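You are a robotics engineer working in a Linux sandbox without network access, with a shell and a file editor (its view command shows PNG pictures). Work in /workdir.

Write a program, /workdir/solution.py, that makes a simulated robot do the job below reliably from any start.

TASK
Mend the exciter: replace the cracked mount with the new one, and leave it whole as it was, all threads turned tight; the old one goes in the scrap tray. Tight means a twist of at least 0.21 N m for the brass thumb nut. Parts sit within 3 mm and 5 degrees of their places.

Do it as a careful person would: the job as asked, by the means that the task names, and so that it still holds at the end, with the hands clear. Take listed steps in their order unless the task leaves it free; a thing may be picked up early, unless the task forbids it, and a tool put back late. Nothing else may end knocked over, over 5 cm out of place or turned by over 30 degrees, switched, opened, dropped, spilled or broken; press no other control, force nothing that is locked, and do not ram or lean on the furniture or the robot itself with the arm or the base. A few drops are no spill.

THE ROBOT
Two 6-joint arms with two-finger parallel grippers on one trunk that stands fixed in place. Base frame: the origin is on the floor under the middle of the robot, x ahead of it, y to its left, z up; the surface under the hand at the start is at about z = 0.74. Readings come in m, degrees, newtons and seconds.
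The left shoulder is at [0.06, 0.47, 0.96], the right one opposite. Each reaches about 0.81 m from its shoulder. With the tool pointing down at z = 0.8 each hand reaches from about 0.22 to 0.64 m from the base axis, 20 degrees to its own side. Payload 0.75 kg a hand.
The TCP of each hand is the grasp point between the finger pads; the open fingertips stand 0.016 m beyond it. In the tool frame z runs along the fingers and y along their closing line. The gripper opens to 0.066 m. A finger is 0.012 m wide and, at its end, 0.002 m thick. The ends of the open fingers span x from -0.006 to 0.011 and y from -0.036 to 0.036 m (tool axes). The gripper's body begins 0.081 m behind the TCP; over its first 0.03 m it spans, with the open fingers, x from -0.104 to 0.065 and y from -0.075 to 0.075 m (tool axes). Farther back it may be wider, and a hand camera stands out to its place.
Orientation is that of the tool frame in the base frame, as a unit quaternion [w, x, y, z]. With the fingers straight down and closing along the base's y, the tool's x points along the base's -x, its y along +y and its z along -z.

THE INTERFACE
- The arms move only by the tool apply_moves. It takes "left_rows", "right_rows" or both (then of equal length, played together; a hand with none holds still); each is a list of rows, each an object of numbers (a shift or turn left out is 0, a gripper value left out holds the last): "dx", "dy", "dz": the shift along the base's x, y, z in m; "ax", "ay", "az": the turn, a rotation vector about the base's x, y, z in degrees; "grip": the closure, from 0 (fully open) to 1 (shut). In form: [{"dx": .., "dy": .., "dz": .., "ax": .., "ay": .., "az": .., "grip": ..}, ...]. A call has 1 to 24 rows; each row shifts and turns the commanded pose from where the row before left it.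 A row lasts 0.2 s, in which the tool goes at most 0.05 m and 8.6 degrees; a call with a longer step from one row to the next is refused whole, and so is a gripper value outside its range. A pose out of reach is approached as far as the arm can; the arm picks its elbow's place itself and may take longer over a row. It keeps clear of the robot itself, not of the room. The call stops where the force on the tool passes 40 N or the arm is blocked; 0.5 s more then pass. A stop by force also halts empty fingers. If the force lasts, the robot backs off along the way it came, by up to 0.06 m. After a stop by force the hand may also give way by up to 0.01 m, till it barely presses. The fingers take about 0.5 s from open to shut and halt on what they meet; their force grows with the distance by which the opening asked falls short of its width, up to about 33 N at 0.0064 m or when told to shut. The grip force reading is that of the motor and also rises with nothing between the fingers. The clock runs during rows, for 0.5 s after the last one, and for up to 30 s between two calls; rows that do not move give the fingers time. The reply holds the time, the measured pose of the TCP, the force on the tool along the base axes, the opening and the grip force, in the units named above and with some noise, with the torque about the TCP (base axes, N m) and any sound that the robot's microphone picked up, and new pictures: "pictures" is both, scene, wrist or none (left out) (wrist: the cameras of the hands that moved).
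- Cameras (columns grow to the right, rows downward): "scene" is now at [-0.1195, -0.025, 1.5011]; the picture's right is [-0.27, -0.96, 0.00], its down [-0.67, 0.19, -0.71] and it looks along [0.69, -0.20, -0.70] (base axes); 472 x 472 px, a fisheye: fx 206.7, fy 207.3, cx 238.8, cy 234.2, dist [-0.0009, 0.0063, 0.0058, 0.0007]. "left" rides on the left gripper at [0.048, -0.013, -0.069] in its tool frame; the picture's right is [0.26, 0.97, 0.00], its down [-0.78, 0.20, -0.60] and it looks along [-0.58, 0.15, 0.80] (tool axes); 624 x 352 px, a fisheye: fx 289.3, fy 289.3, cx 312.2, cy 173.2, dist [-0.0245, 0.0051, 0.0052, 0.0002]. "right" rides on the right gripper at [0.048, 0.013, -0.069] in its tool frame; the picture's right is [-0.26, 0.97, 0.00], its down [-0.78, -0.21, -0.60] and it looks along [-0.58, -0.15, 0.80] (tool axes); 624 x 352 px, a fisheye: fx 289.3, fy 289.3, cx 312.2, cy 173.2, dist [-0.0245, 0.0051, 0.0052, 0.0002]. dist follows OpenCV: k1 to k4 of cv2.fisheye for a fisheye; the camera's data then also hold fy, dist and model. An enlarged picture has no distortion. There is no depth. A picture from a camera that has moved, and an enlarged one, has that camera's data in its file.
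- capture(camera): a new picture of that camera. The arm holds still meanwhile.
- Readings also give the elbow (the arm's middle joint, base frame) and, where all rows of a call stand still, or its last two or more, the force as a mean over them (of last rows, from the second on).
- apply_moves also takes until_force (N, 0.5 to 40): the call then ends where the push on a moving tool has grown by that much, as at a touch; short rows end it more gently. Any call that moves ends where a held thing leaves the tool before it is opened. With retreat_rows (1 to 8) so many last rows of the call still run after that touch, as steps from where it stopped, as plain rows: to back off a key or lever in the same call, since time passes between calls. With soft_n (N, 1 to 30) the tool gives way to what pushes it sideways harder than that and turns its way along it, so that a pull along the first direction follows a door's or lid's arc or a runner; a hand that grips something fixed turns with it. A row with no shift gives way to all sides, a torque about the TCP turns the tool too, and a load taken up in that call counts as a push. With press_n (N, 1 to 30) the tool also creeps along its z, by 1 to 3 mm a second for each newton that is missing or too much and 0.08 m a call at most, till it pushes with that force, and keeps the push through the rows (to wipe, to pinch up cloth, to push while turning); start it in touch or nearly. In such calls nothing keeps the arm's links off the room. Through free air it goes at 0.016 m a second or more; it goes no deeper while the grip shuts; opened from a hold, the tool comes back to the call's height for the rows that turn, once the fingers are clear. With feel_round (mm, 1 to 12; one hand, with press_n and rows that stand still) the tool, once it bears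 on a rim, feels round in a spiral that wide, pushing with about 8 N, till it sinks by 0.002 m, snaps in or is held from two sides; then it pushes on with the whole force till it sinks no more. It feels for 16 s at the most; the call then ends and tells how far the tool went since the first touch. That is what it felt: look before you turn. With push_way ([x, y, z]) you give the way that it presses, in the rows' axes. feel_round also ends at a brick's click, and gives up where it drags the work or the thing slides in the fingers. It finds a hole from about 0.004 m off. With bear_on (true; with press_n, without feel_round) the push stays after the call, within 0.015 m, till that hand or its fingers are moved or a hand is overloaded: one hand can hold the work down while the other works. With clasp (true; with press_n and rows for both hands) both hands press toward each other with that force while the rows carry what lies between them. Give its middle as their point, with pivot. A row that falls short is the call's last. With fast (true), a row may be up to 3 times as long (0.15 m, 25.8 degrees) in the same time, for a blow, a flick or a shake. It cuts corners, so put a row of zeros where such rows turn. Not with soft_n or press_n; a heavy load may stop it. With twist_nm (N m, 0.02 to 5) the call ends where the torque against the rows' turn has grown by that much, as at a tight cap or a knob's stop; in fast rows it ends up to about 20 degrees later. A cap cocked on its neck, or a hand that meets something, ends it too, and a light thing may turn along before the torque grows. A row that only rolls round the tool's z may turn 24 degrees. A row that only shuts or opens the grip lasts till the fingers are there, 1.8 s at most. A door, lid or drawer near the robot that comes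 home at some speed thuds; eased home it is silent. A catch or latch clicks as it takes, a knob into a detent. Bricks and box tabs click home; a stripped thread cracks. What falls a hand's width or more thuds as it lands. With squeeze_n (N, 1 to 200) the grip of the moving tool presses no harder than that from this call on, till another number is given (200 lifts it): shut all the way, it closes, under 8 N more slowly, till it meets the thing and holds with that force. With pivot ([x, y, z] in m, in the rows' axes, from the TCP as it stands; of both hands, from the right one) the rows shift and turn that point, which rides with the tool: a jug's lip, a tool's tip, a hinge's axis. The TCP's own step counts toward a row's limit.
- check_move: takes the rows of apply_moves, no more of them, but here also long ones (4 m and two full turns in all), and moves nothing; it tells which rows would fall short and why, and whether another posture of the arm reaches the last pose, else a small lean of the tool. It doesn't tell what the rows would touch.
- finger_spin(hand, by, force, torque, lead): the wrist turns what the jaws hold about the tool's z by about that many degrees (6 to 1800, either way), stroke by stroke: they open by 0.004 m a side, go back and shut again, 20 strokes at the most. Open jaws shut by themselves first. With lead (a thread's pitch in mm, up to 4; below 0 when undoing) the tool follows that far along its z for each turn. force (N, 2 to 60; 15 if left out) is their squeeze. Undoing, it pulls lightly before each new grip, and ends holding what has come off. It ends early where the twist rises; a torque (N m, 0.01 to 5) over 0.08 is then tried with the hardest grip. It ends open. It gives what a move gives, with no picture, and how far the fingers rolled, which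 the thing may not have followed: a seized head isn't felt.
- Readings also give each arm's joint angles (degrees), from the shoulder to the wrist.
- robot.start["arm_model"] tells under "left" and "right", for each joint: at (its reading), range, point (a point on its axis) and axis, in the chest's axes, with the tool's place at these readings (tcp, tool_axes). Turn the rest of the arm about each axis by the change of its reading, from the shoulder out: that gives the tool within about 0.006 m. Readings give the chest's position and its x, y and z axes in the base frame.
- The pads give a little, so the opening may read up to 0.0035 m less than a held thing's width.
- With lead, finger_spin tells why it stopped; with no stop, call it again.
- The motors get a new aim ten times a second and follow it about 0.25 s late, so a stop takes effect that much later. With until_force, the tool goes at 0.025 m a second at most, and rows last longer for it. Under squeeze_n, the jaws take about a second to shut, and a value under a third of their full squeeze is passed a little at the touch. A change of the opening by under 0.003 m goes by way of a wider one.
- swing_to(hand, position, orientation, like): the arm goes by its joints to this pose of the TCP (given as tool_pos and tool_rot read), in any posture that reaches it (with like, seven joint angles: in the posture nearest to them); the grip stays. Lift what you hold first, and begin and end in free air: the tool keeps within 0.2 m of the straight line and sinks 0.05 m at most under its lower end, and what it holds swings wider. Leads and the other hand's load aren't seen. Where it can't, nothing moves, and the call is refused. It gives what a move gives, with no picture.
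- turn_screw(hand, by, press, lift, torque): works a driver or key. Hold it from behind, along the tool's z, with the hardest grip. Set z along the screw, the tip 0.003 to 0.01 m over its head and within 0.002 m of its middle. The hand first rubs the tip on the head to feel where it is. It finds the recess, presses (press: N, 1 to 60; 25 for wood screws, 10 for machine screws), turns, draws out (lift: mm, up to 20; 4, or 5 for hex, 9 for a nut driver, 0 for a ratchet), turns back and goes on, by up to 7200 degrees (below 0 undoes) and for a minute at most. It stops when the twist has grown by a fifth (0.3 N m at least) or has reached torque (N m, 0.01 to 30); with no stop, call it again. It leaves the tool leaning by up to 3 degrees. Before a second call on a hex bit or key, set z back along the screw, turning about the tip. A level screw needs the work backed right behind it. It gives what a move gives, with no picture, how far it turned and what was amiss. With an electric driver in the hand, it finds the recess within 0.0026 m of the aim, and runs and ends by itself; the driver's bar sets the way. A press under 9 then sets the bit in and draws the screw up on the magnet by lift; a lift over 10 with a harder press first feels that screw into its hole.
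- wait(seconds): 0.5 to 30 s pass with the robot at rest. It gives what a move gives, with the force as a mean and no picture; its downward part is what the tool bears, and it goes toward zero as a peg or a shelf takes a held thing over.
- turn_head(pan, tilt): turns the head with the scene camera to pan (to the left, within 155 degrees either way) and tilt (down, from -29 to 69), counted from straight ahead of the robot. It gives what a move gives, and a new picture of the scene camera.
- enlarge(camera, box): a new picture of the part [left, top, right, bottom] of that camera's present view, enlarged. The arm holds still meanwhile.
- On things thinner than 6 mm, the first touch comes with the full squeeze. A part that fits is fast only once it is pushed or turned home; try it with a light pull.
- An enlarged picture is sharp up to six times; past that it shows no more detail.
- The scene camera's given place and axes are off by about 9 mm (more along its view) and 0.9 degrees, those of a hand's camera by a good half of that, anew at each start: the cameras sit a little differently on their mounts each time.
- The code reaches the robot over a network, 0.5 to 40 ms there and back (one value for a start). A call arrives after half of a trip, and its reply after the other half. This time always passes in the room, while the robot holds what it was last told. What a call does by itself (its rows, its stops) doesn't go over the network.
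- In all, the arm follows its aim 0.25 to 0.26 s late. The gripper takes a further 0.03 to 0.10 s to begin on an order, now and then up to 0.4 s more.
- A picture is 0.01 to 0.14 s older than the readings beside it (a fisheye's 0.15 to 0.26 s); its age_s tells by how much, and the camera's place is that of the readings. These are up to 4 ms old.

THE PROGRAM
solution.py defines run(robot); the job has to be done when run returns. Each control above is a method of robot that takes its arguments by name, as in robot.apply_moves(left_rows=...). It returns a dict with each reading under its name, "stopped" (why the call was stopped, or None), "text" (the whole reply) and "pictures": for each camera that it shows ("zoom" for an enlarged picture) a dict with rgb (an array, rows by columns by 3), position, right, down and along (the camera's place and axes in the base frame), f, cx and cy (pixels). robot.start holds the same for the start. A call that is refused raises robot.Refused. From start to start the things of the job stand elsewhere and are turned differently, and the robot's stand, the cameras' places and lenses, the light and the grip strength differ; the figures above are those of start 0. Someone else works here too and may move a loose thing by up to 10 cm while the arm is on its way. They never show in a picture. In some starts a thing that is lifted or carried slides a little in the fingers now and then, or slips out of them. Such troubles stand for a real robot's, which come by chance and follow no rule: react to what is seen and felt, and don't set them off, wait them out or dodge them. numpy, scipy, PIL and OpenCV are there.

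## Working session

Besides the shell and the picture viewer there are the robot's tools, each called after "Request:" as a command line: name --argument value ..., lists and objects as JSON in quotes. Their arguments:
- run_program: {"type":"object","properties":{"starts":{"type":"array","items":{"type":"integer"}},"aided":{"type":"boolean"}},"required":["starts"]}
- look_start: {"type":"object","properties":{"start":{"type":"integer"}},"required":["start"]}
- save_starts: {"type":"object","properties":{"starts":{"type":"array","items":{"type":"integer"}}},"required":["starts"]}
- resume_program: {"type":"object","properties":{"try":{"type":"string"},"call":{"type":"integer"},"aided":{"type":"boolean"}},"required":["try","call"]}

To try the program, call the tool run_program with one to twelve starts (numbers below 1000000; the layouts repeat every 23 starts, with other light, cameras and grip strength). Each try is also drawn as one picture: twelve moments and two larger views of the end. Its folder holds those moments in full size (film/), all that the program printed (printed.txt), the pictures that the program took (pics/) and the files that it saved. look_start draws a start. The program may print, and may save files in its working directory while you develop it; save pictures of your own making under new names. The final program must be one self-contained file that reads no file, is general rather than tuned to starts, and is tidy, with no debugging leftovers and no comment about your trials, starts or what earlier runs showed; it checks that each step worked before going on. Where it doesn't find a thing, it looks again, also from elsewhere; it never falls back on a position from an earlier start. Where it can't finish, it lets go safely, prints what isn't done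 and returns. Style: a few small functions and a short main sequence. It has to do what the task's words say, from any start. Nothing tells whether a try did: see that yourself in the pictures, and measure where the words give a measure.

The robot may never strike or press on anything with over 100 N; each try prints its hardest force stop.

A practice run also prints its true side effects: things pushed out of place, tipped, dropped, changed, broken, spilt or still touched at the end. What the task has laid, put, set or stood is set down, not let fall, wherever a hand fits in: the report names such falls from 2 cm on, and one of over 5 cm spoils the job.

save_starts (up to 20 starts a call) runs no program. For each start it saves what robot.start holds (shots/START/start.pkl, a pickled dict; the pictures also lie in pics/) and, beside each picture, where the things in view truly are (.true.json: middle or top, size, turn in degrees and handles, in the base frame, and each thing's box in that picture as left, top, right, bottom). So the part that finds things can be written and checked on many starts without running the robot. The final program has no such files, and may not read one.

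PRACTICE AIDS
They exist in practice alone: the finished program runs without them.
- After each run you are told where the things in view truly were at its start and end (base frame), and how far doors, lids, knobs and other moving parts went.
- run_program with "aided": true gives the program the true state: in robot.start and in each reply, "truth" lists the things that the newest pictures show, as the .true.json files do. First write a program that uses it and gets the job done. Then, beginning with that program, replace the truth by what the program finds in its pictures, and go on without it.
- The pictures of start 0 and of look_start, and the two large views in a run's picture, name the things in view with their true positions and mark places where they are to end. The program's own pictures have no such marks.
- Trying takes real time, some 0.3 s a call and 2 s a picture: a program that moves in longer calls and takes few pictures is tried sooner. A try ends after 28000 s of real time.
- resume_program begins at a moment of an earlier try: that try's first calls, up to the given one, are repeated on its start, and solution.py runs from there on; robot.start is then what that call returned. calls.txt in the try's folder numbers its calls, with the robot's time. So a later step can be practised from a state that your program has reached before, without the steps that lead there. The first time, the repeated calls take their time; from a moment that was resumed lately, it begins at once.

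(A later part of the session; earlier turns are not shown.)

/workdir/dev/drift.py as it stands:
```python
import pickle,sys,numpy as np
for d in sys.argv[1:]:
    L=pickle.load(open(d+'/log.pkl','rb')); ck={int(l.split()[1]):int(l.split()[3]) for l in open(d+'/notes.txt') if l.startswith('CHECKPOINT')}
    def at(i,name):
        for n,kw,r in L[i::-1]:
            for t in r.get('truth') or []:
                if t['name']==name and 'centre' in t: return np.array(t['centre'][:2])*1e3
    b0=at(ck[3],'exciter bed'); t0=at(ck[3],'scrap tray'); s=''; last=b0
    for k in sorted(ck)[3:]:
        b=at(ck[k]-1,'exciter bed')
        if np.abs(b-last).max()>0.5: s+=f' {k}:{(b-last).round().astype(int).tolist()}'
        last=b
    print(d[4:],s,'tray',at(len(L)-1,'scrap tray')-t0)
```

Request:
run_program --starts '[253,255,257,259,261,263,265,267,269,271,272,91]' --aided true

```text
start 253: the program ran to its end; ended at 1624 s after 867 calls; force stops 0; side effects: none; picture: runs/052_start253/film.png
truly, at the start (base frame, m): exciter bed middle [0.495, -0.085, 0.791], turned -90.0 degrees; motor platform middle [0.495, -0.085, 0.817], turned -90.0 degrees; mount middle [0.381, 0.117, 0.759], turned -5.0 degrees; top bush middle [0.495, -0.007, 0.805], turned -90.0 degrees; mount middle [0.495, -0.163, 0.778], turned -90.0 degrees; top bush middle [0.495, -0.163, 0.805], turned -90.0 degrees; brass thumb nut middle [0.495, -0.007, 0.82], turned -90.0 degrees; brass thumb nut middle [0.495, -0.163, 0.82], turned -90.0 degrees; cracked mount middle [0.495, -0.007, 0.778], turned -90.0 degrees; scrap tray top [0.47, -0.33, 0.756], turned -90.0 degrees; exciter repair board middle [0.53, -0.085, 0.746], turned -90.0 degrees; scrap tray middle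 [0.47, -0.33, 0.767], turned -90.0 degrees
truly, at the end (base frame, m): exciter bed middle [0.497, -0.084, 0.791], turned -90.0 degrees; motor platform middle [0.498, -0.083, 0.817], turned -90.0 degrees; mount middle [0.498, -0.006, 0.778], turned -83.0 degrees; top bush middle [0.498, -0.006, 0.805], turned -106.0 degrees; mount middle [0.496, -0.162, 0.778], turned -90.0 degrees; top bush middle [0.497, -0.162, 0.805], turned -105.0 degrees; brass thumb nut middle [0.497, -0.006, 0.82], turned 177.0 degrees; cracked mount middle [0.474, -0.328, 0.768], turned -148.0 degrees; scrap tray top [0.473, -0.329, 0.756], turned -90.0 degrees; scrap tray middle [0.473, -0.329, 0.767], turned -90.0 degrees
The left nut is tight: 0.35 N m.
The right nut is tight: 0.42 N m.
all done

start 255: the program ran to its end; ended at 1665 s after 890 calls; force stops 0; side effects: none; picture: runs/052_start255/film.png
truly, at the start (base frame, m): exciter bed middle [0.493, -0.011, 0.791], turned -91.0 degrees; motor platform middle [0.493, -0.011, 0.817], turned -91.0 degrees; mount middle [0.379, 0.029, 0.759], turned -176.0 degrees; top bush middle [0.494, 0.067, 0.805], turned -91.0 degrees; brass thumb nut middle [0.494, 0.067, 0.82], turned -91.0 degrees; brass thumb nut middle [0.492, -0.089, 0.82], turned -91.0 degrees; cracked mount middle [0.494, 0.067, 0.778], turned -91.0 degrees; scrap tray top [0.465, -0.256, 0.756], turned -91.0 degrees; exciter repair board middle [0.528, -0.012, 0.746], turned -91.0 degrees; scrap tray middle [0.465, -0.256, 0.767], turned -91.0 degrees
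truly, at the end (base frame, m): exciter bed middle [0.523, 0.027, 0.791], turned -80.0 degrees; motor platform middle [0.523, 0.028, 0.817], turned -80.0 degrees; mount middle [0.51, 0.104, 0.778], turned 141.0 degrees; top bush middle [0.51, 0.104, 0.805], turned -73.0 degrees; mount middle [0.536, -0.05, 0.778], turned -80.0 degrees; brass thumb nut middle [0.51, 0.104, 0.82], turned -171.0 degrees; cracked mount middle [0.47, -0.254, 0.768], turned -126.0 degrees; scrap tray top [0.469, -0.254, 0.756], turned -91.0 degrees; scrap tray middle [0.469, -0.254, 0.767], turned -91.0 degrees
Could not take off the right nut: the right hand was stopped in row 9 (right hand): the held thing left the tool; the commanded pose is now the measured one.
The left nut is tight: 0.33 N m.
The right nut is tight: 0.42 N m.
all done

start 257: the program ran to its end; ended at 1485 s after 778 calls; force stops 0; side effects: none; picture: runs/052_start257/film.png
truly, at the start (base frame, m): exciter bed middle [0.495, 0.015, 0.791], turned -90.0 degrees; motor platform middle [0.495, 0.015, 0.817], turned -90.0 degrees; mount middle [0.381, 0.269, 0.759], turned 67.0 degrees; top bush middle [0.495, 0.093, 0.805], turned -90.0 degrees; mount middle [0.495, -0.063, 0.778], turned -90.0 degrees; top bush middle [0.495, -0.063, 0.805], turned -90.0 degrees; brass thumb nut middle [0.495, 0.093, 0.82], turned -90.0 degrees; brass thumb nut middle [0.495, -0.063, 0.82], turned -90.0 degrees; cracked mount middle [0.495, 0.093, 0.778], turned -90.0 degrees; scrap tray top [0.47, -0.23, 0.756], turned -90.0 degrees; scrap tray middle [0.47, -0.23, 0.767], turned -90.0 degrees; exciter repair board middle [0.53, 0.015, 0.746], turned -90.0 degrees
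truly, at the end (base frame, m): exciter bed middle [0.502, 0.015, 0.791], turned -91.0 degrees; motor platform middle [0.503, 0.015, 0.817], turned -91.0 degrees; mount middle [0.504, 0.093, 0.778], turned 10.0 degrees; top bush middle [0.504, 0.094, 0.805], turned -92.0 degrees; mount middle [0.501, -0.063, 0.778], turned -91.0 degrees; brass thumb nut middle [0.503, 0.093, 0.82], turned 153.0 degrees; cracked mount middle [0.471, -0.227, 0.768], turned -117.0 degrees; scrap tray top [0.472, -0.229, 0.756], turned -90.0 degrees; scrap tray middle [0.472, -0.229, 0.767], turned -90.0 degrees
The left nut is tight: 0.37 N m.
The right nut is tight: 0.39 N m.
all done

start 259: the program ran to its end; ended at 1472 s after 771 calls; force stops 0; side effects: none; picture: runs/052_start259/film.png
truly, at the start (base frame, m): exciter bed middle [0.493, 0.014, 0.791], turned -90.0 degrees; motor platform middle [0.493, 0.014, 0.817], turned -90.0 degrees; mount middle [0.392, 0.273, 0.764], turned 158.0 degrees; top bush middle [0.492, 0.092, 0.805], turned -90.0 degrees; mount middle [0.493, -0.064, 0.778], turned -90.0 degrees; top bush middle [0.493, -0.064, 0.805], turned -90.0 degrees; brass thumb nut middle [0.492, 0.092, 0.82], turned -90.0 degrees; brass thumb nut middle [0.493, -0.064, 0.82], turned -90.0 degrees; cracked mount middle [0.492, 0.092, 0.778], turned -90.0 degrees; scrap tray top [0.469, -0.232, 0.756], turned -90.0 degrees; scrap tray middle [0.469, -0.232, 0.767], turned -90.0 degrees; exciter repair board middle [0.528, 0.014, 0.746], turned -90.0 degrees
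truly, at the end (base frame, m): exciter bed middle [0.5, 0.013, 0.791], turned -90.0 degrees; motor platform middle [0.501, 0.012, 0.817], turned -90.0 degrees; top bush middle [0.501, 0.091, 0.805], turned -91.0 degrees; mount middle [0.5, -0.065, 0.778], turned -90.0 degrees; brass thumb nut middle [0.5, 0.091, 0.82], turned -175.0 degrees; cracked mount middle [0.468, -0.23, 0.768], turned -146.0 degrees; scrap tray top [0.472, -0.23, 0.756], turned -90.0 degrees; scrap tray middle [0.472, -0.23, 0.767], turned -90.0 degrees
The left nut is tight: 0.34 N m.
The right nut is tight: 0.38 N m.
all done

start 261: the program ran to its end; ended at 1451 s after 813 calls; force stops 0; side effects: none; picture: runs/052_start261/film.png
truly, at the start (base frame, m): exciter bed middle [0.492, 0.024, 0.791], turned -90.0 degrees; motor platform middle [0.492, 0.024, 0.817], turned -90.0 degrees; mount middle [0.453, 0.277, 0.764], turned -54.0 degrees; top bush middle [0.493, 0.102, 0.805], turned -90.0 degrees; mount middle [0.491, -0.054, 0.778], turned -90.0 degrees; top bush middle [0.491, -0.054, 0.805], turned -90.0 degrees; brass thumb nut middle [0.493, 0.102, 0.82], turned -90.0 degrees; brass thumb nut middle [0.491, -0.054, 0.82], turned -90.0 degrees; cracked mount middle [0.493, 0.102, 0.778], turned -90.0 degrees; scrap tray top [0.465, -0.221, 0.756], turned -90.0 degrees; scrap tray middle [0.465, -0.221, 0.767], turned -90.0 degrees; exciter repair board middle [0.527, 0.024, 0.746], turned -90.0 degrees
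truly, at the end (base frame, m): exciter bed middle [0.505, 0.025, 0.791], turned -88.0 degrees; motor platform middle [0.505, 0.025, 0.817], turned -88.0 degrees; top bush middle [0.502, 0.103, 0.805], turned -89.0 degrees; mount middle [0.507, -0.053, 0.778], turned -88.0 degrees; brass thumb nut middle [0.502, 0.103, 0.82], turned -124.0 degrees; brass thumb nut middle [0.508, -0.053, 0.82], turned -177.0 degrees; cracked mount middle [0.468, -0.22, 0.768], turned -97.0 degrees; scrap tray top [0.467, -0.219, 0.756], turned -90.0 degrees; scrap tray middle [0.467, -0.219, 0.767], turned -90.0 degrees
Could not put the cracked mount in the tray: the right hand was stopped in row 13 (right hand): the held thing left the tool; the commanded pose is now the measured one.
The left nut is tight: 0.35 N m.
The right nut is tight: 0.34 N m.
all done

start 263: the program ran to its end; ended at 1491 s after 812 calls; force stops 0; side effects: none; picture: runs/052_start263/film.png
truly, at the start (base frame, m): exciter bed middle [0.549, 0.152, 0.791], turned -89.0 degrees; motor platform middle [0.549, 0.152, 0.817], turned -89.0 degrees; mount middle [0.471, 0.412, 0.764], turned -39.0 degrees; top bush middle [0.547, 0.23, 0.805], turned -89.0 degrees; mount middle [0.55, 0.074, 0.778], turned -89.0 degrees; top bush middle [0.55, 0.074, 0.805], turned -89.0 degrees; brass thumb nut middle [0.547, 0.23, 0.82], turned -89.0 degrees; brass thumb nut middle [0.55, 0.074, 0.82], turned -89.0 degrees; cracked mount middle [0.547, 0.23, 0.778], turned -89.0 degrees; scrap tray top [0.528, -0.093, 0.756], turned -89.0 degrees; scrap tray middle [0.528, -0.093, 0.767], turned -89.0 degrees; exciter repair board middle [0.584, 0.153, 0.746], turned -89.0 degrees
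truly, at the end (base frame, m): exciter bed middle [0.554, 0.152, 0.791], turned -90.0 degrees; motor platform middle [0.555, 0.151, 0.817], turned -90.0 degrees; mount middle [0.554, 0.229, 0.778], turned -57.0 degrees; top bush middle [0.555, 0.229, 0.805], turned -95.0 degrees; mount middle [0.554, 0.074, 0.778], turned -90.0 degrees; top bush middle [0.554, 0.074, 0.805], turned -62.0 degrees; brass thumb nut middle [0.554, 0.23, 0.82], turned -116.0 degrees; brass thumb nut middle [0.554, 0.074, 0.82], turned -132.0 degrees; cracked mount middle [0.53, -0.09, 0.768], turned 166.0 degrees; scrap tray top [0.53, -0.092, 0.756], turned -89.0 degrees
The left nut is tight: 0.42 N m.
The right nut is tight: 0.45 N m.
all done

start 265: the program ran to its end; ended at 1671 s after 877 calls; force stops 0; side effects: none; picture: runs/052_start265/film.png
truly, at the start (base frame, m): exciter bed middle [0.553, 0.139, 0.791], turned -91.0 degrees; motor platform middle [0.553, 0.139, 0.817], turned -91.0 degrees; mount middle [0.48, 0.4, 0.764], turned 108.0 degrees; mount middle [0.552, 0.061, 0.778], turned -91.0 degrees; top bush middle [0.552, 0.061, 0.805], turned -91.0 degrees; scrap tray top [0.523, -0.106, 0.756], turned -91.0 degrees; scrap tray middle [0.523, -0.106, 0.767], turned -91.0 degrees; exciter repair board middle [0.588, 0.138, 0.746], turned -91.0 degrees
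truly, at the end (base frame, m): exciter bed middle [0.556, 0.141, 0.791], turned -93.0 degrees; motor platform middle [0.557, 0.14, 0.817], turned -93.0 degrees; mount middle [0.552, 0.063, 0.778], turned -93.0 degrees; top bush middle [0.553, 0.062, 0.805], turned -139.0 degrees; brass thumb nut middle [0.552, 0.063, 0.82], turned 57.0 degrees; cracked mount middle [0.521, -0.104, 0.768], turned -169.0 degrees; scrap tray top [0.526, -0.104, 0.756], turned -91.0 degrees; scrap tray middle [0.526, -0.104, 0.767], turned -91.0 degrees
Could not put on the platform: the platform is not where it was.
The left nut is tight: 0.34 N m.
The right nut is tight: 0.59 N m.
all done

start 267: the program ran to its end; ended at 1541 s after 845 calls; force stops 0; side effects: none; picture: runs/052_start267/film.png
truly, at the start (base frame, m): exciter bed middle [0.49, -0.072, 0.791], turned -91.0 degrees; motor platform middle [0.49, -0.072, 0.817], turned -91.0 degrees; mount middle [0.396, 0.2, 0.764], turned 8.0 degrees; top bush middle [0.491, 0.006, 0.805], turned -91.0 degrees; mount middle [0.489, -0.15, 0.778], turned -91.0 degrees; top bush middle [0.489, -0.15, 0.805], turned -91.0 degrees; brass thumb nut middle [0.491, 0.006, 0.82], turned -91.0 degrees; brass thumb nut middle [0.489, -0.15, 0.82], turned -91.0 degrees; cracked mount middle [0.491, 0.006, 0.778], turned -91.0 degrees; scrap tray top [0.463, -0.317, 0.756], turned -91.0 degrees; scrap tray middle [0.463, -0.317, 0.767], turned -91.0 degrees; exciter repair board middle [0.525, -0.072, 0.746], turned -91.0 degrees
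truly, at the end (base frame, m): exciter bed middle [0.497, -0.07, 0.791], turned -89.0 degrees; motor platform middle [0.498, -0.069, 0.817], turned -89.0 degrees; mount middle [0.496, 0.008, 0.778], turned -44.0 degrees; top bush middle [0.496, 0.008, 0.805], turned -78.0 degrees; mount middle [0.498, -0.148, 0.778], turned -89.0 degrees; top bush middle [0.498, -0.148, 0.805], turned -84.0 degrees; brass thumb nut middle [0.496, 0.008, 0.82], turned 51.0 degrees; brass thumb nut middle [0.498, -0.148, 0.82], turned 85.0 degrees; cracked mount middle [0.467, -0.314, 0.768], turned -163.0 degrees; scrap tray top [0.467, -0.315, 0.756], turned -90.0 degrees; scrap tray middle [0.467, -0.315, 0.767], turned -90.0 degrees
The left nut is tight: 0.35 N m.
The right nut is tight: 0.34 N m.
all done

start 269: the program ran to its end; ended at 1446 s after 770 calls; force stops 0; side effects: none; picture: runs/052_start269/film.png
truly, at the start (base frame, m): exciter bed middle [0.491, 0.032, 0.791], turned -92.0 degrees; motor platform middle [0.491, 0.032, 0.817], turned -92.0 degrees; mount middle [0.38, 0.297, 0.758], turned 54.0 degrees; top bush middle [0.493, 0.11, 0.805], turned -92.0 degrees; mount middle [0.488, -0.046, 0.778], turned -92.0 degrees; top bush middle [0.488, -0.046, 0.805], turned -92.0 degrees; brass thumb nut middle [0.493, 0.11, 0.82], turned -92.0 degrees; brass thumb nut middle [0.488, -0.046, 0.82], turned -92.0 degrees; cracked mount middle [0.493, 0.11, 0.778], turned -92.0 degrees; scrap tray top [0.456, -0.212, 0.756], turned -92.0 degrees; scrap tray middle [0.456, -0.212, 0.767], turned -92.0 degrees; exciter repair board middle [0.526, 0.031, 0.746], turned -92.0 degrees
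truly, at the end (base frame, m): exciter bed middle [0.498, 0.033, 0.791], turned -92.0 degrees; motor platform middle [0.498, 0.032, 0.817], turned -92.0 degrees; top bush middle [0.5, 0.11, 0.805], turned -92.0 degrees; mount middle [0.496, -0.045, 0.778], turned -92.0 degrees; brass thumb nut middle [0.5, 0.111, 0.82], turned -125.0 degrees; brass thumb nut middle [0.496, -0.045, 0.82], turned 164.0 degrees; cracked mount middle [0.459, -0.209, 0.768], turned -116.0 degrees; scrap tray top [0.457, -0.211, 0.756], turned -92.0 degrees; scrap tray middle [0.457, -0.211, 0.767], turned -92.0 degrees
The left nut is tight: 0.38 N m.
The right nut is tight: 0.36 N m.
all done

start 271: the program ran to its end; ended at 1574 s after 870 calls; force stops 0; side effects: none; picture: runs/052_start271/film.png
truly, at the start (base frame, m): exciter bed middle [0.492, 0.024, 0.791], turned -90.0 degrees; motor platform middle [0.492, 0.024, 0.817], turned -90.0 degrees; mount middle [0.394, 0.302, 0.764], turned 161.0 degrees; top bush middle [0.492, 0.102, 0.805], turned -90.0 degrees; mount middle [0.493, -0.054, 0.778], turned -90.0 degrees; top bush middle [0.493, -0.054, 0.805], turned -90.0 degrees; brass thumb nut middle [0.492, 0.102, 0.82], turned -90.0 degrees; brass thumb nut middle [0.493, -0.054, 0.82], turned -90.0 degrees; cracked mount middle [0.492, 0.102, 0.778], turned -90.0 degrees; scrap tray top [0.469, -0.222, 0.756], turned -90.0 degrees; scrap tray middle [0.469, -0.222, 0.767], turned -90.0 degrees; exciter repair board middle [0.527, 0.024, 0.746], turned -90.0 degrees
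truly, at the end (base frame, m): exciter bed middle [0.507, 0.028, 0.791], turned -86.0 degrees; motor platform middle [0.507, 0.027, 0.817], turned -86.0 degrees; mount middle [0.502, 0.105, 0.778], turned 178.0 degrees; top bush middle [0.502, 0.105, 0.805], turned -86.0 degrees; mount middle [0.513, -0.05, 0.778], turned -86.0 degrees; top bush middle [0.513, -0.049, 0.805], turned -67.0 degrees; brass thumb nut middle [0.501, 0.106, 0.82], turned 155.0 degrees; brass thumb nut middle [0.513, -0.05, 0.82], turned -108.0 degrees; cracked mount middle [0.47, -0.22, 0.768], turned -156.0 degrees; scrap tray top [0.472, -0.221, 0.756], turned -89.0 degrees; scrap tray middle [0.472, -0.221, 0.767], turned -89.0 degrees
Could not take off the right nut: the right hand was stopped in row 7 (right hand): the held thing left the tool; the commanded pose is now the measured one.
The left nut is tight: 0.37 N m.
Could not put on the right bush: the right bush is not where it was.
The right nut is tight: 0.34 N m.
all done

start 272: the program ran to its end; ended at 1642 s after 853 calls; force stops 0; side effects: none; picture: runs/052_start272/film.png
truly, at the start (base frame, m): exciter bed middle [0.495, 0.015, 0.791], turned -90.0 degrees; motor platform middle [0.495, 0.015, 0.817], turned -90.0 degrees; mount middle [0.384, 0.275, 0.76], turned 60.0 degrees; top bush middle [0.495, 0.093, 0.805], turned -90.0 degrees; mount middle [0.495, -0.063, 0.778], turned -90.0 degrees; top bush middle [0.495, -0.063, 0.805], turned -90.0 degrees; brass thumb nut middle [0.495, 0.093, 0.82], turned -90.0 degrees; brass thumb nut middle [0.495, -0.063, 0.82], turned -90.0 degrees; cracked mount middle [0.495, 0.093, 0.778], turned -90.0 degrees; scrap tray top [0.47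, -0.23, 0.756], turned -90.0 degrees; scrap tray middle [0.47, -0.23, 0.767], turned -90.0 degrees; exciter repair board middle [0.53, 0.015, 0.746], turned -90.0 degrees
truly, at the end (base frame, m): exciter bed middle [0.508, 0.009, 0.791], turned -92.0 degrees; motor platform middle [0.509, 0.009, 0.817], turned -92.0 degrees; mount middle [0.51, 0.087, 0.778], turned 77.0 degrees; top bush middle [0.51, 0.087, 0.805], turned -112.0 degrees; brass thumb nut middle [0.51, 0.087, 0.82], turned -83.0 degrees; cracked mount middle [0.475, -0.229, 0.768], turned -129.0 degrees; scrap tray top [0.473, -0.229, 0.756], turned -90.0 degrees; scrap tray middle [0.473, -0.229, 0.767], turned -90.0 degrees
Could not take off the left nut: the left hand was stopped in row 9 (left hand): the held thing left the tool; the commanded pose is now the measured one.
Could not put on the new mount: the left hand was stopped in row 8 (left hand): the held thing left the tool; the commanded pose is now the measured one.
Could not put on the new mount: the new mount is not where it was.
The left nut is tight: 0.39 N m.
The right nut is tight: 0.37 N m.
all done

start 91: the program ran to its end; ended at 1444 s after 761 calls; force stops 0; side effects: none; picture: runs/052_start91/film.png
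truly, at the start (base frame, m): exciter bed middle [0.545, 0.162, 0.791], turned -92.0 degrees; motor platform middle [0.545, 0.162, 0.817], turned -92.0 degrees; mount middle [0.431, 0.402, 0.752], turned 75.0 degrees; top bush middle [0.547, 0.24, 0.805], turned -92.0 degrees; brass thumb nut middle [0.547, 0.24, 0.82], turned -92.0 degrees; cracked mount middle [0.547, 0.24, 0.778], turned -92.0 degrees; scrap tray top [0.511, -0.082, 0.756], turned -92.0 degrees; scrap tray middle [0.511, -0.082, 0.767], turned -92.0 degrees; exciter repair board middle [0.58, 0.161, 0.746], turned -92.0 degrees
truly, at the end (base frame, m): exciter bed middle [0.548, 0.162, 0.791], turned -93.0 degrees; motor platform middle [0.549, 0.162, 0.817], turned -93.0 degrees; mount middle [0.553, 0.24, 0.778], turned 43.0 degrees; top bush middle [0.552, 0.24, 0.805], turned -93.0 degrees; mount middle [0.544, 0.084, 0.778], turned -93.0 degrees; top bush middle [0.544, 0.084, 0.805], turned -94.0 degrees; brass thumb nut middle [0.552, 0.24, 0.82], turned -162.0 degrees; brass thumb nut middle [0.544, 0.084, 0.82], turned -174.0 degrees; cracked mount middle [0.512, -0.077, 0.768], turned 166.0 degrees; scrap tray top [0.513, -0.081, 0.756], turned -92.0 degrees; scrap tray middle [0.513, -0.081, 0.767], turned -92.0 degrees
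The left nut is tight: 0.44 N m.
The right nut is tight: 0.33 N m.
all done
```

```bash
cd /workdir/runs; cp ../dev/final046.py ../solution.py; python ../dev/drift.py 052_* | cut -c1-220; for s in 255 271 272; do echo "== $s"; grep -n -m1 "TROUBLE" 052_start$s/notes.txt | cut -d: -f1 | { read n; sed -n "$((n-22)),$((n+32))p" 052_start$s/notes.txt | grep -v "seek\|  shot" | cut -c1-165; }; done
```

```text
start253  4:[1, 1] 5:[0, -1] 6:[0, 1] 11:[0, -1] 14:[1, 1] tray [3. 1.]
start255  4:[13, 9] 6:[3, -1] 8:[-1, 0] 11:[2, 0] 12:[1, -2] 16:[12, 32] tray [4. 2.]
start257  4:[1, 1] 5:[-1, 0] 6:[4, -1] 8:[-1, 1] 14:[1, -1] 16:[3, 0] tray [2. 1.]
start259  6:[4, -1] 8:[0, 1] 10:[-1, -1] 14:[1, -1] 16:[3, 1] tray [3. 2.]
start261  4:[0, 1] 6:[3, -1] 14:[1, 0] 16:[9, 1] tray [2. 2.]
start263  4:[1, 0] 6:[2, 0] 13:[1, 0] 14:[1, 0] tray [2. 1.]
start265  4:[1, 0] 5:[-1, 0] 6:[2, 0] 14:[1, 0] 15:[1, 0] 16:[-1, 2] tray [3. 2.]
start267  4:[2, 1] 5:[0, -1] 6:[2, 0] 10:[-1, 0] 11:[1, 0] 14:[0, 2] 16:[3, 0] tray [4. 2.]
start269  4:[0, 1] 6:[2, 0] 11:[0, -1] 14:[1, 0] 16:[4, 1] tray [1. 1.]
start271  4:[9, 6] 5:[0, -1] 6:[3, 0] 10:[-1, 0] 12:[1, -1] 14:[1, 0] 16:[2, 0] tray [3. 1.]
start272  6:[9, -6] 8:[0, 1] 12:[0, -1] 16:[4, 0] tray [3. 1.]
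start91  4:[1, 0] 6:[1, -1] 11:[1, 0] 14:[1, 0] 16:[-1, 1] tray [2. 1.]
== 255
  locate bed [-0.1 0.0 0.0 -0.0 0.0 0.1] -> [0.5 0.9 0.4] 0.89
  locate right nut [-0.1 0.0 0.1 -0.0 -0.0 0.0] -> [1.0 -77.0 68.9] 0.88
  GAUGE right nut 7.39
SPOT platform 26.03 [110.0 -210.0] -15.00
SPOT right nut 16.70 [-0.0 -150.0] 0.00
PLAN right nut [-0.0 -150.0 0.0] 6.56 ('right', 30, 42, 15, 81, 15, 0)
   mv r - short [-0.0 -0.5 0.7 0.1 -0.7 -0.2] ways [-1.0 -1.0] dq [-2.0 -3.7] q3 58 sag [-1.7 0.0 -0.3] fr [1.4 0.3 0.3] miss [-0.0 -0.1 0.9 0.4 -0.3 0.1] 
   mv r - short [-0.2 -0.0 -0.1 -0.2 0.2 0.1] ways [-1.0 1.0] dq [-8.4 14.2] q3 71 sag [-1.7 -0.0 -0.3] fr [1.4 0.3 0.2] miss [1.6 -1.6 0.9 -0.2 -0.1 -0.2] 
look right [-0.0 -0.3 -0.1 0.0 -0.0 -0.1] 0.84
  locate bed [0.2 0.0 -0.1 -0.0 0.0 -0.2] -> [0.7 0.9 0.3] 0.76
   mv r - short [-0.1 0.1 -0.3 0.1 0.5 -0.4] ways [1.0 -1.0] dq [3.5 -0.7] q3 70 sag [-1.7 -0.1 -0.2] fr [1.4 0.4 0.2] miss [0.3 -0.6 0.1 -0.2 0.2 0.2] 
look right [0.1 0.2 0.2 -0.0 0.1 -0.0] 0.84
  locate bed [-0.0 -0.0 -0.0 -0.0 0.0 0.0] -> [0.7 0.9 0.3] 0.83
   settle 0 [0.1 -0.8 -17.9 -0.2 0.2 0.2]
   mv r - short [-0.1 0.1 -0.4 0.0 0.1 0.1] ways [1.0 1.0] dq [1.4 1.3] q3 71 sag [-1.6 -0.2 -0.1] fr [1.4 0.3 0.2] miss [2.0 0.2 1.2 0.2 -0.1 -0.2] 
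   settle 1 [-0.2 0.2 0.8 -0.2 0.1 -0.2]
at r tip [1.3 -77.2 73.1] z [11.2 10.1] F [3.6 2.9 1.4] Tz 0.06 gap 44.60 0.00 q6 -0.9 t 233.0 
shut r tip [1.3 -76.6 72.3] z [11.4 10.2] F [3.9 3.8 0.0] Tz -0.02 gap 29.50 7.80 q6 0.2 t 235.3 
STOPPED stopped in row 9 (right hand): the held thing left the tool; the commanded pose is now the measured one
TROUBLE take_off the right hand was stopped in row 9 (right hand): the held thing left the tool; the commanded pose is now the measured one
   mv r - short [-0.0 0.1 -0.3 0.1 0.1 -0.2] ways [-1.0 -1.0] dq [-2.0 -2.7] q3 67 sag [-1.6 -0.3 -0.1] fr [1.4 0.3 0.2] miss [0.5 0.7 1.1 0.1 -0.0 0.2] 
   mv r S short [-0.0 0.1 0.6 0.0 -0.4 -0.1] ways [0.0 -1.0] dq [-0.1 -6.7] q3 61 sag [-1.6 -0.1 -0.2] fr [1.4 0.3 0.2] miss [-0.5 -0.7 -3.9 1.0 -1.1 0.1] 
   mv r - short [-0.2 -0.2 -0.0 -0.0 0.4 0.2] ways [-1.0 1.0] dq [-57.4 59.4] q3 120 sag [-1.7 -0.2 -0.1] fr [1.4 0.3 0.2] miss [-1.1 -1.2 1.2 -0.0 0.1 -0.4] 
   mv r - short [-0.0 -0.3 0.1 0.2 -0.1 -0.3] ways [1.0 -1.0] dq [65.3 -62.3] q3 58 sag [-1.8 -0.1 -0.1] fr [1.4 0.3 0.2] miss [0.0 0.7 2.8 0.3 -0.2 0.3] 
look right [-0.2 -0.3 -0.1 -0.1 -0.0 -0.1] 0.75
  locate bed [-0.1 0.0 -0.0 -0.0 0.0 0.1] -> [0.6 0.9 0.3] 0.67
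   mv r - short [-0.0 -0.1 -0.2 0.2 -0.0 -0.0] ways [1.0 1.0] dq [2.4 1.1] q3 58 sag [-1.8 -0.2 -0.1] fr [1.4 0.2 0.2] miss [0.5 1.0 1.7 0.3 -0.1 -0.0] 
look right [-0.1 0.1 0.3 0.1 -0.0 0.1] 0.74
  locate bed [-0.0 0.0 -0.1 -0.0 0.0 0.0] -> [0.5 0.9 0.2] 0.70
   settle 0 [0.6 1.0 -15.6 0.4 -0.2 -0.0]
   mv r S short [0.0 -0.0 0.4 0.1 -0.2 0.1] ways [0.0 1.0] dq [0.0 2.9] q3 62 sag [-1.8 -0.1 -0.2] fr [1.4 0.3 0.2] miss [-1.2 -0.2 -1.5 -0.8 1.1 -0.1] 
   settle 0 [-1.2 -0.2 -1.5 -0.8 1.1 -0.1]
at r tip [1.8 -77.2 69.8] z [6.3 5.5] F [8.3 6.7 1.6] Tz -0.03 gap 44.30 0.10 q6 -0.8 t 264.5 
   settle 0 [1.0 0.7 1.1 -0.9 0.6 -0.3]
  stroke r tip [1.9 -83.6 66.1] z [5.9 4.8] F [-3.2 -5.6 -0.3] Tz -0.27 gap 26.50 33.10 q6 -24.1 t 268.2 
     TRUE bed [497.0 -9.0] -89.00 nut 828.00 277.00
   settle 2 [0.9 0.0 1.3 -0.9 0.8 0.0]
  stroke r tip [10.8 -90.9 69.3] z [6.6 4.1] F [-2.6 -11.0 -3.1] Tz -0.12 gap 18.00 2.10 q6 -49.4 t 274.3 
     TRUE bed [501.0 -6.0] -87.00 nut 828.00 277.00
   settle 0 [-0.4 0.4 -2.0 -0.4 1.2 -2.0]
STOPPED stopped in row 6 (right hand): the held thing left the tool; the commanded pose is now the measured one
  stroke r tip [6.7 -87.0 70.5] z [6.3 4.5] F [-5.2 -4.3 -0.6] Tz 0.04 gap 0.90 0.00 q6 -21.8 t 279.6 ['stopped in row 6 (right hand): the held thing left the tool; 
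== 271
  locate bed [-0.0 0.0 -0.0 0.0 -0.0 0.0] -> [9.0 5.7 -0.2] 0.65
  locate right nut [-0.1 0.2 -0.3 0.0 -0.0 -0.0] -> [14.6 -71.9 68.6] 0.80
  GAUGE right nut 7.71
SPOT platform 14.83 [80.0 180.0] 60.00
SPOT right nut 12.58 [80.0 -200.0] 0.00
PLAN right nut [80.0 -200.0 0.0] 5.41 ('right', 30, 43, 15, 30, 15, 0)
   mv r - short [0.0 -0.0 -0.2 -0.0 0.2 0.0] ways [-1.0 -1.0] dq [-2.1 -3.0] q3 50 sag [-1.6 -0.3 -0.2] fr [1.3 0.5 0.4] miss [-0.0 0.3 1.2 0.0 0.0 0.0] 
   mv r - short [-0.2 -0.1 -0.1 -0.0 0.3 -0.4] ways [-1.0 1.0] dq [-3.6 5.6] q3 56 sag [-1.6 -0.4 -0.1] fr [1.3 0.5 0.4] miss [1.0 -1.4 1.5 -0.1 -0.0 0.2] 
look right [-0.1 -0.5 -0.1 -0.0 0.1 -0.1] 0.75
  locate bed [-0.1 0.0 0.1 0.0 -0.0 -0.0] -> [9.0 5.7 -0.1] 0.71
   mv r - short [-0.1 0.2 -0.3 0.2 0.4 -0.0] ways [1.0 -1.0] dq [3.4 -1.1] q3 55 sag [-1.6 -0.4 -0.0] fr [1.3 0.5 0.3] miss [0.1 -0.8 -0.7 -0.1 0.3 -0.1] 
look right [-0.4 -0.4 0.3 -0.1 0.1 0.1] 0.77
  locate bed [-0.0 -0.0 0.1 0.0 -0.0 -0.0] -> [9.0 5.7 -0.0] 0.74
   settle 0 [0.0 -1.2 -19.0 -0.2 0.4 -0.2]
   mv r - short [-0.1 0.1 -0.8 -0.0 0.8 0.0] ways [1.0 1.0] dq [1.3 1.8] q3 56 sag [-1.6 -0.6 0.2] fr [1.3 0.4 0.2] miss [1.1 0.0 3.1 -0.1 0.1 -0.1] 
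   settle 4 [0.0 -0.4 0.2 -0.1 0.1 0.1]
at r tip [14.6 -71.6 73.5] z [10.9 10.3] F [-1.0 -1.3 -1.3] Tz -0.02 gap 44.30 0.00 q6 -1.4 t 230.6 
shut r tip [13.6 -73.0 71.7] z [10.7 10.1] F [-1.3 -0.7 -0.1] Tz -0.08 gap 29.20 6.00 q6 -0.8 t 233.3 
STOPPED stopped in row 7 (right hand): the held thing left the tool; the commanded pose is now the measured one
TROUBLE take_off the right hand was stopped in row 7 (right hand): the held thing left the tool; the commanded pose is now the measured one
   mv r S short [-0.0 0.3 -0.2 0.2 0.4 0.1] ways [0.0 -1.0] dq [-0.3 -6.1] q3 47 sag [-1.6 -0.7 0.3] fr [1.3 0.5 0.3] miss [-0.7 -0.4 -1.9 0.7 -0.5 -0.1] 
   mv r S short [-0.1 0.4 0.1 0.1 -0.2 -0.1] ways [0.0 -1.0] dq [-0.4 -5.9] q3 42 sag [-1.6 -0.7 0.2] fr [1.3 0.4 0.2] miss [0.7 -0.4 -5.2 -0.0 0.1 -0.0] 
   mv r - short [-0.1 -0.1 0.4 0.1 -0.3 0.2] ways [-1.0 1.0] dq [-64.8 76.5] q3 119 sag [-1.6 -0.6 0.2] fr [1.3 0.5 0.2] miss [-0.7 -0.4 -1.2 0.1 -0.0 -0.3] 
   mv r - short [-0.0 -0.0 0.1 0.1 -0.3 0.1] ways [1.0 -1.0] dq [67.1 -68.5] q3 50 sag [-1.6 -0.5 0.2] fr [1.3 0.5 0.2] miss [0.7 0.2 0.2 0.2 -0.1 -0.1] 
look right [0.3 0.2 0.3 0.2 -0.2 0.0] 0.68
  locate bed [-0.0 -0.1 0.1 -0.0 -0.0 -0.0] -> [9.0 5.6 0.1] 0.63
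   mv r - short [-0.0 -0.0 0.1 0.1 -0.2 -0.3] ways [1.0 -1.0] dq [3.3 -0.5] q3 50 sag [-1.6 -0.5 0.1] fr [1.3 0.5 0.2] miss [0.3 0.0 -0.2 0.1 -0.1 0.3] 
look right [-0.2 -0.0 -0.3 -0.1 0.1 -0.1] 0.68
  locate bed [-0.1 0.0 0.1 -0.0 -0.0 0.0] -> [8.9 5.6 0.2] 0.62
   settle 0 [-0.0 -0.6 -17.9 -0.0 0.1 0.3]
   mv r S short [-0.1 -0.3 0.4 0.1 -0.5 0.1] ways [0.0 1.0] dq [0.3 3.2] q3 53 sag [-1.6 -0.4 -0.0] fr [1.3 0.5 0.3] miss [0.5 -0.1 0.6 -0.5 0.7 -0.2] 
   settle 0 [0.5 -0.1 0.6 -0.5 0.7 -0.2]
at r tip [13.5 -72.5 67.5] z [9.4 8.7] F [7.4 8.5 0.9] Tz -0.01 gap 44.00 0.00 q6 -1.8 t 262.6 
   settle 1 [0.8 0.7 1.1 -0.7 0.7 0.1]
  stroke r tip [13.2 -74.4 67.7] z [9.0 8.5] F [-2.2 -2.0 -0.4] Tz -0.58 gap 28.40 33.10 q6 -23.5 t 267.0 
     TRUE bed [501.0 29.0] -85.00 nut 828.00 161.00
   settle 0 [-0.7 -0.0 -1.5 -0.3 1.5 -3.5]
  stroke r tip [14.4 -70.9 70.2] z [9.4 9.0] F [0.7 2.4 -0.2] Tz 0.01 gap 28.60 8.80 q6 -53.9 t 271.3 
     TRUE bed [501.0 29.0] -85.00 nut 829.00 252.00
   settle 1 [0.5 -1.6 -2.5 -1.0 1.0 -0.1]
  stroke r tip [15.0 -74.8 65.2] z [9.3 8.7] F [11.3 10.8 3.4] Tz -0.03 gap 25.70 9.50 q6 -51.0 t 277.3 
     TRUE bed [501.0 29.0] -85.00 nut 830.00 336.00
== 272
  locate bed [0.0 -0.0 -0.0 0.0 -0.0 0.0] -> [3.0 -0.2 -0.2] 0.85
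  locate left nut [0.2 0.3 -0.1 -0.0 0.1 -0.0] -> [3.8 78.1 68.8] 0.67
  GAUGE left nut 8.12
SPOT platform 18.47 [90.0 170.0] 45.00
SPOT left nut 11.67 [-30.0 170.0] 0.00
PLAN left nut [-30.0 170.0 0.0] 5.18 ('left', 30, -40, 15, -34, 15, 0)
   mv l - short [0.0 0.2 -0.2 -0.1 0.0 -0.1] ways [-1.0 -1.0] dq [-2.6 -3.2] q3 54 sag [-1.7 -0.3 -0.1] fr [1.3 0.5 0.4] miss [0.5 -0.1 -1.0 0.1 -0.0 -0.1] 
   mv l - short [-0.1 0.2 -0.4 0.1 0.2 0.1] ways [-1.0 1.0] dq [-8.4 14.9] q3 68 sag [-1.6 -0.4 -0.1] fr [1.3 0.5 0.3] miss [0.9 -0.4 0.3 -0.1 0.1 0.2] 
look left [0.0 0.2 0.3 -0.1 -0.1 0.0] 0.72
  locate bed [-0.1 0.0 0.0 -0.0 0.0 -0.1] -> [2.8 -0.2 -0.2] 0.68
   mv l - short [-0.1 0.3 -0.4 -0.1 0.6 -0.4] ways [1.0 -1.0] dq [3.6 -0.9] q3 68 sag [-1.5 -0.5 0.1] fr [1.3 0.5 0.3] miss [0.6 1.6 -1.2 0.5 0.2 -0.3] 
look left [-0.0 0.0 -0.4 -0.0 0.0 0.1] 0.73
  locate bed [-0.1 0.0 0.0 -0.0 0.0 -0.1] -> [2.7 -0.2 -0.2] 0.68
   settle 0 [0.6 1.5 -18.9 0.5 0.3 -0.3]
   mv l - short [-0.0 -0.2 -0.2 0.0 0.1 -0.2] ways [1.0 1.0] dq [1.8 0.8] q3 69 sag [-1.6 -0.5 0.1] fr [1.3 0.5 0.3] miss [1.0 -0.5 2.6 -0.2 -0.2 -0.2] 
   settle 3 [-0.0 -0.2 0.0 -0.1 -0.3 -0.2]
at l tip [3.7 78.0 73.9] z [11.1 -9.5] F [-6.3 5.0 -2.8] Tz -0.01 gap 44.10 0.10 q6 0.5 t 530.7 
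shut l tip [4.5 77.2 76.8] z [11.1 -9.5] F [-6.0 6.8 -0.6] Tz -0.04 gap 30.00 8.00 q6 -0.1 t 533.1 
STOPPED stopped in row 9 (left hand): the held thing left the tool; the commanded pose is now the measured one
TROUBLE take_off the left hand was stopped in row 9 (left hand): the held thing left the tool; the commanded pose is now the measured one
   mv l - short [0.0 -0.1 0.1 -0.1 -0.1 -0.1] ways [-1.0 -1.0] dq [-1.2 -2.8] q3 62 sag [-1.6 -0.5 0.1] fr [1.3 0.5 0.3] miss [-0.1 0.2 0.5 0.1 -0.1 -0.1] 
   mv l S short [-0.0 0.1 -0.2 0.0 0.3 -0.3] ways [0.0 -1.0] dq [-0.1 -5.8] q3 56 sag [-1.6 -0.5 0.1] fr [1.3 0.5 0.3] miss [0.1 0.3 0.2 -0.7 -0.9 -0.2] 
   mv l - short [-0.1 -0.0 -0.1 0.1 -0.0 0.1] ways [-1.0 1.0] dq [-57.8 62.5] q3 119 sag [-1.6 -0.6 0.1] fr [1.3 0.5 0.3] miss [0.5 -0.0 0.7 -0.1 -0.1 0.2] 
   mv l - short [-0.0 -0.2 0.5 0.0 -0.5 -0.3] ways [1.0 -1.0] dq [66.2 -67.9] q3 52 sag [-1.7 -0.4 0.1] fr [1.3 0.5 0.3] miss [0.1 0.3 -0.4 -0.1 -0.2 -0.3] 
look left [0.3 0.4 0.5 -0.0 0.1 -0.1] 0.67
  locate bed [0.4 -0.1 0.0 0.0 0.0 0.4] -> [3.2 -0.3 -0.2] 0.59
   mv l - short [0.1 0.0 -0.2 -0.1 0.1 -0.0] ways [1.0 1.0] dq [2.2 2.0] q3 53 sag [-1.7 -0.5 0.2] fr [1.3 0.4 0.3] miss [0.2 -0.5 0.8 0.0 -0.1 -0.1] 
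look left [-0.1 -0.5 0.4 0.1 0.1 0.1] 0.63
  locate bed [-0.1 -0.0 -0.0 0.0 -0.0 -0.1] -> [3.1 -0.3 -0.2] 0.56
   settle 0 [0.5 -0.3 -17.1 -0.0 -0.1 -0.1]
   mv l S short [-0.0 -0.0 0.3 0.0 -0.4 0.1] ways [0.0 1.0] dq [0.0 3.1] q3 57 sag [-1.7 -0.4 0.1] fr [1.3 0.5 0.3] miss [-0.1 0.1 -1.4 0.7 1.0 0.1] 
   settle 0 [-0.1 0.1 -1.4 0.7 1.0 0.1]
at l tip [3.4 78.1 69.1] z [5.5 -4.6] F [9.0 -6.4 1.8] Tz -0.01 gap 43.90 0.00 q6 0.3 t 562.8 
   settle 0 [0.8 -0.2 1.4 0.9 1.0 -0.2]
  stroke l tip [-3.4 78.7 64.4] z [4.6 -3.9] F [-6.0 4.4 1.9] Tz -0.56 gap 25.90 33.20 q6 23.4 t 566.3 
     TRUE bed [499.0 13.0] -91.00 nut 828.00 287.00
   settle 2 [-1.3 0.5 0.0 1.4 1.5 0.1]
  stroke l tip [-1.6 72.0 67.0] z [5.2 -5.1] F [-12.4 6.6 -0.3] Tz -0.07 gap 23.40 4.50 q6 49.6 t 572.5 
     TRUE bed [503.0 11.0] -93.00 nut 828.00 287.00
   settle 0 [-1.4 0.2 0.0 1.5 1.5 -1.7]
  stroke l tip [3.3 73.4 68.4] z [5.8 -5.4] F [2.7 -4.7 1.3] Tz -0.04 gap 26.80 8.90 q6 50.6 t 577.4 
```

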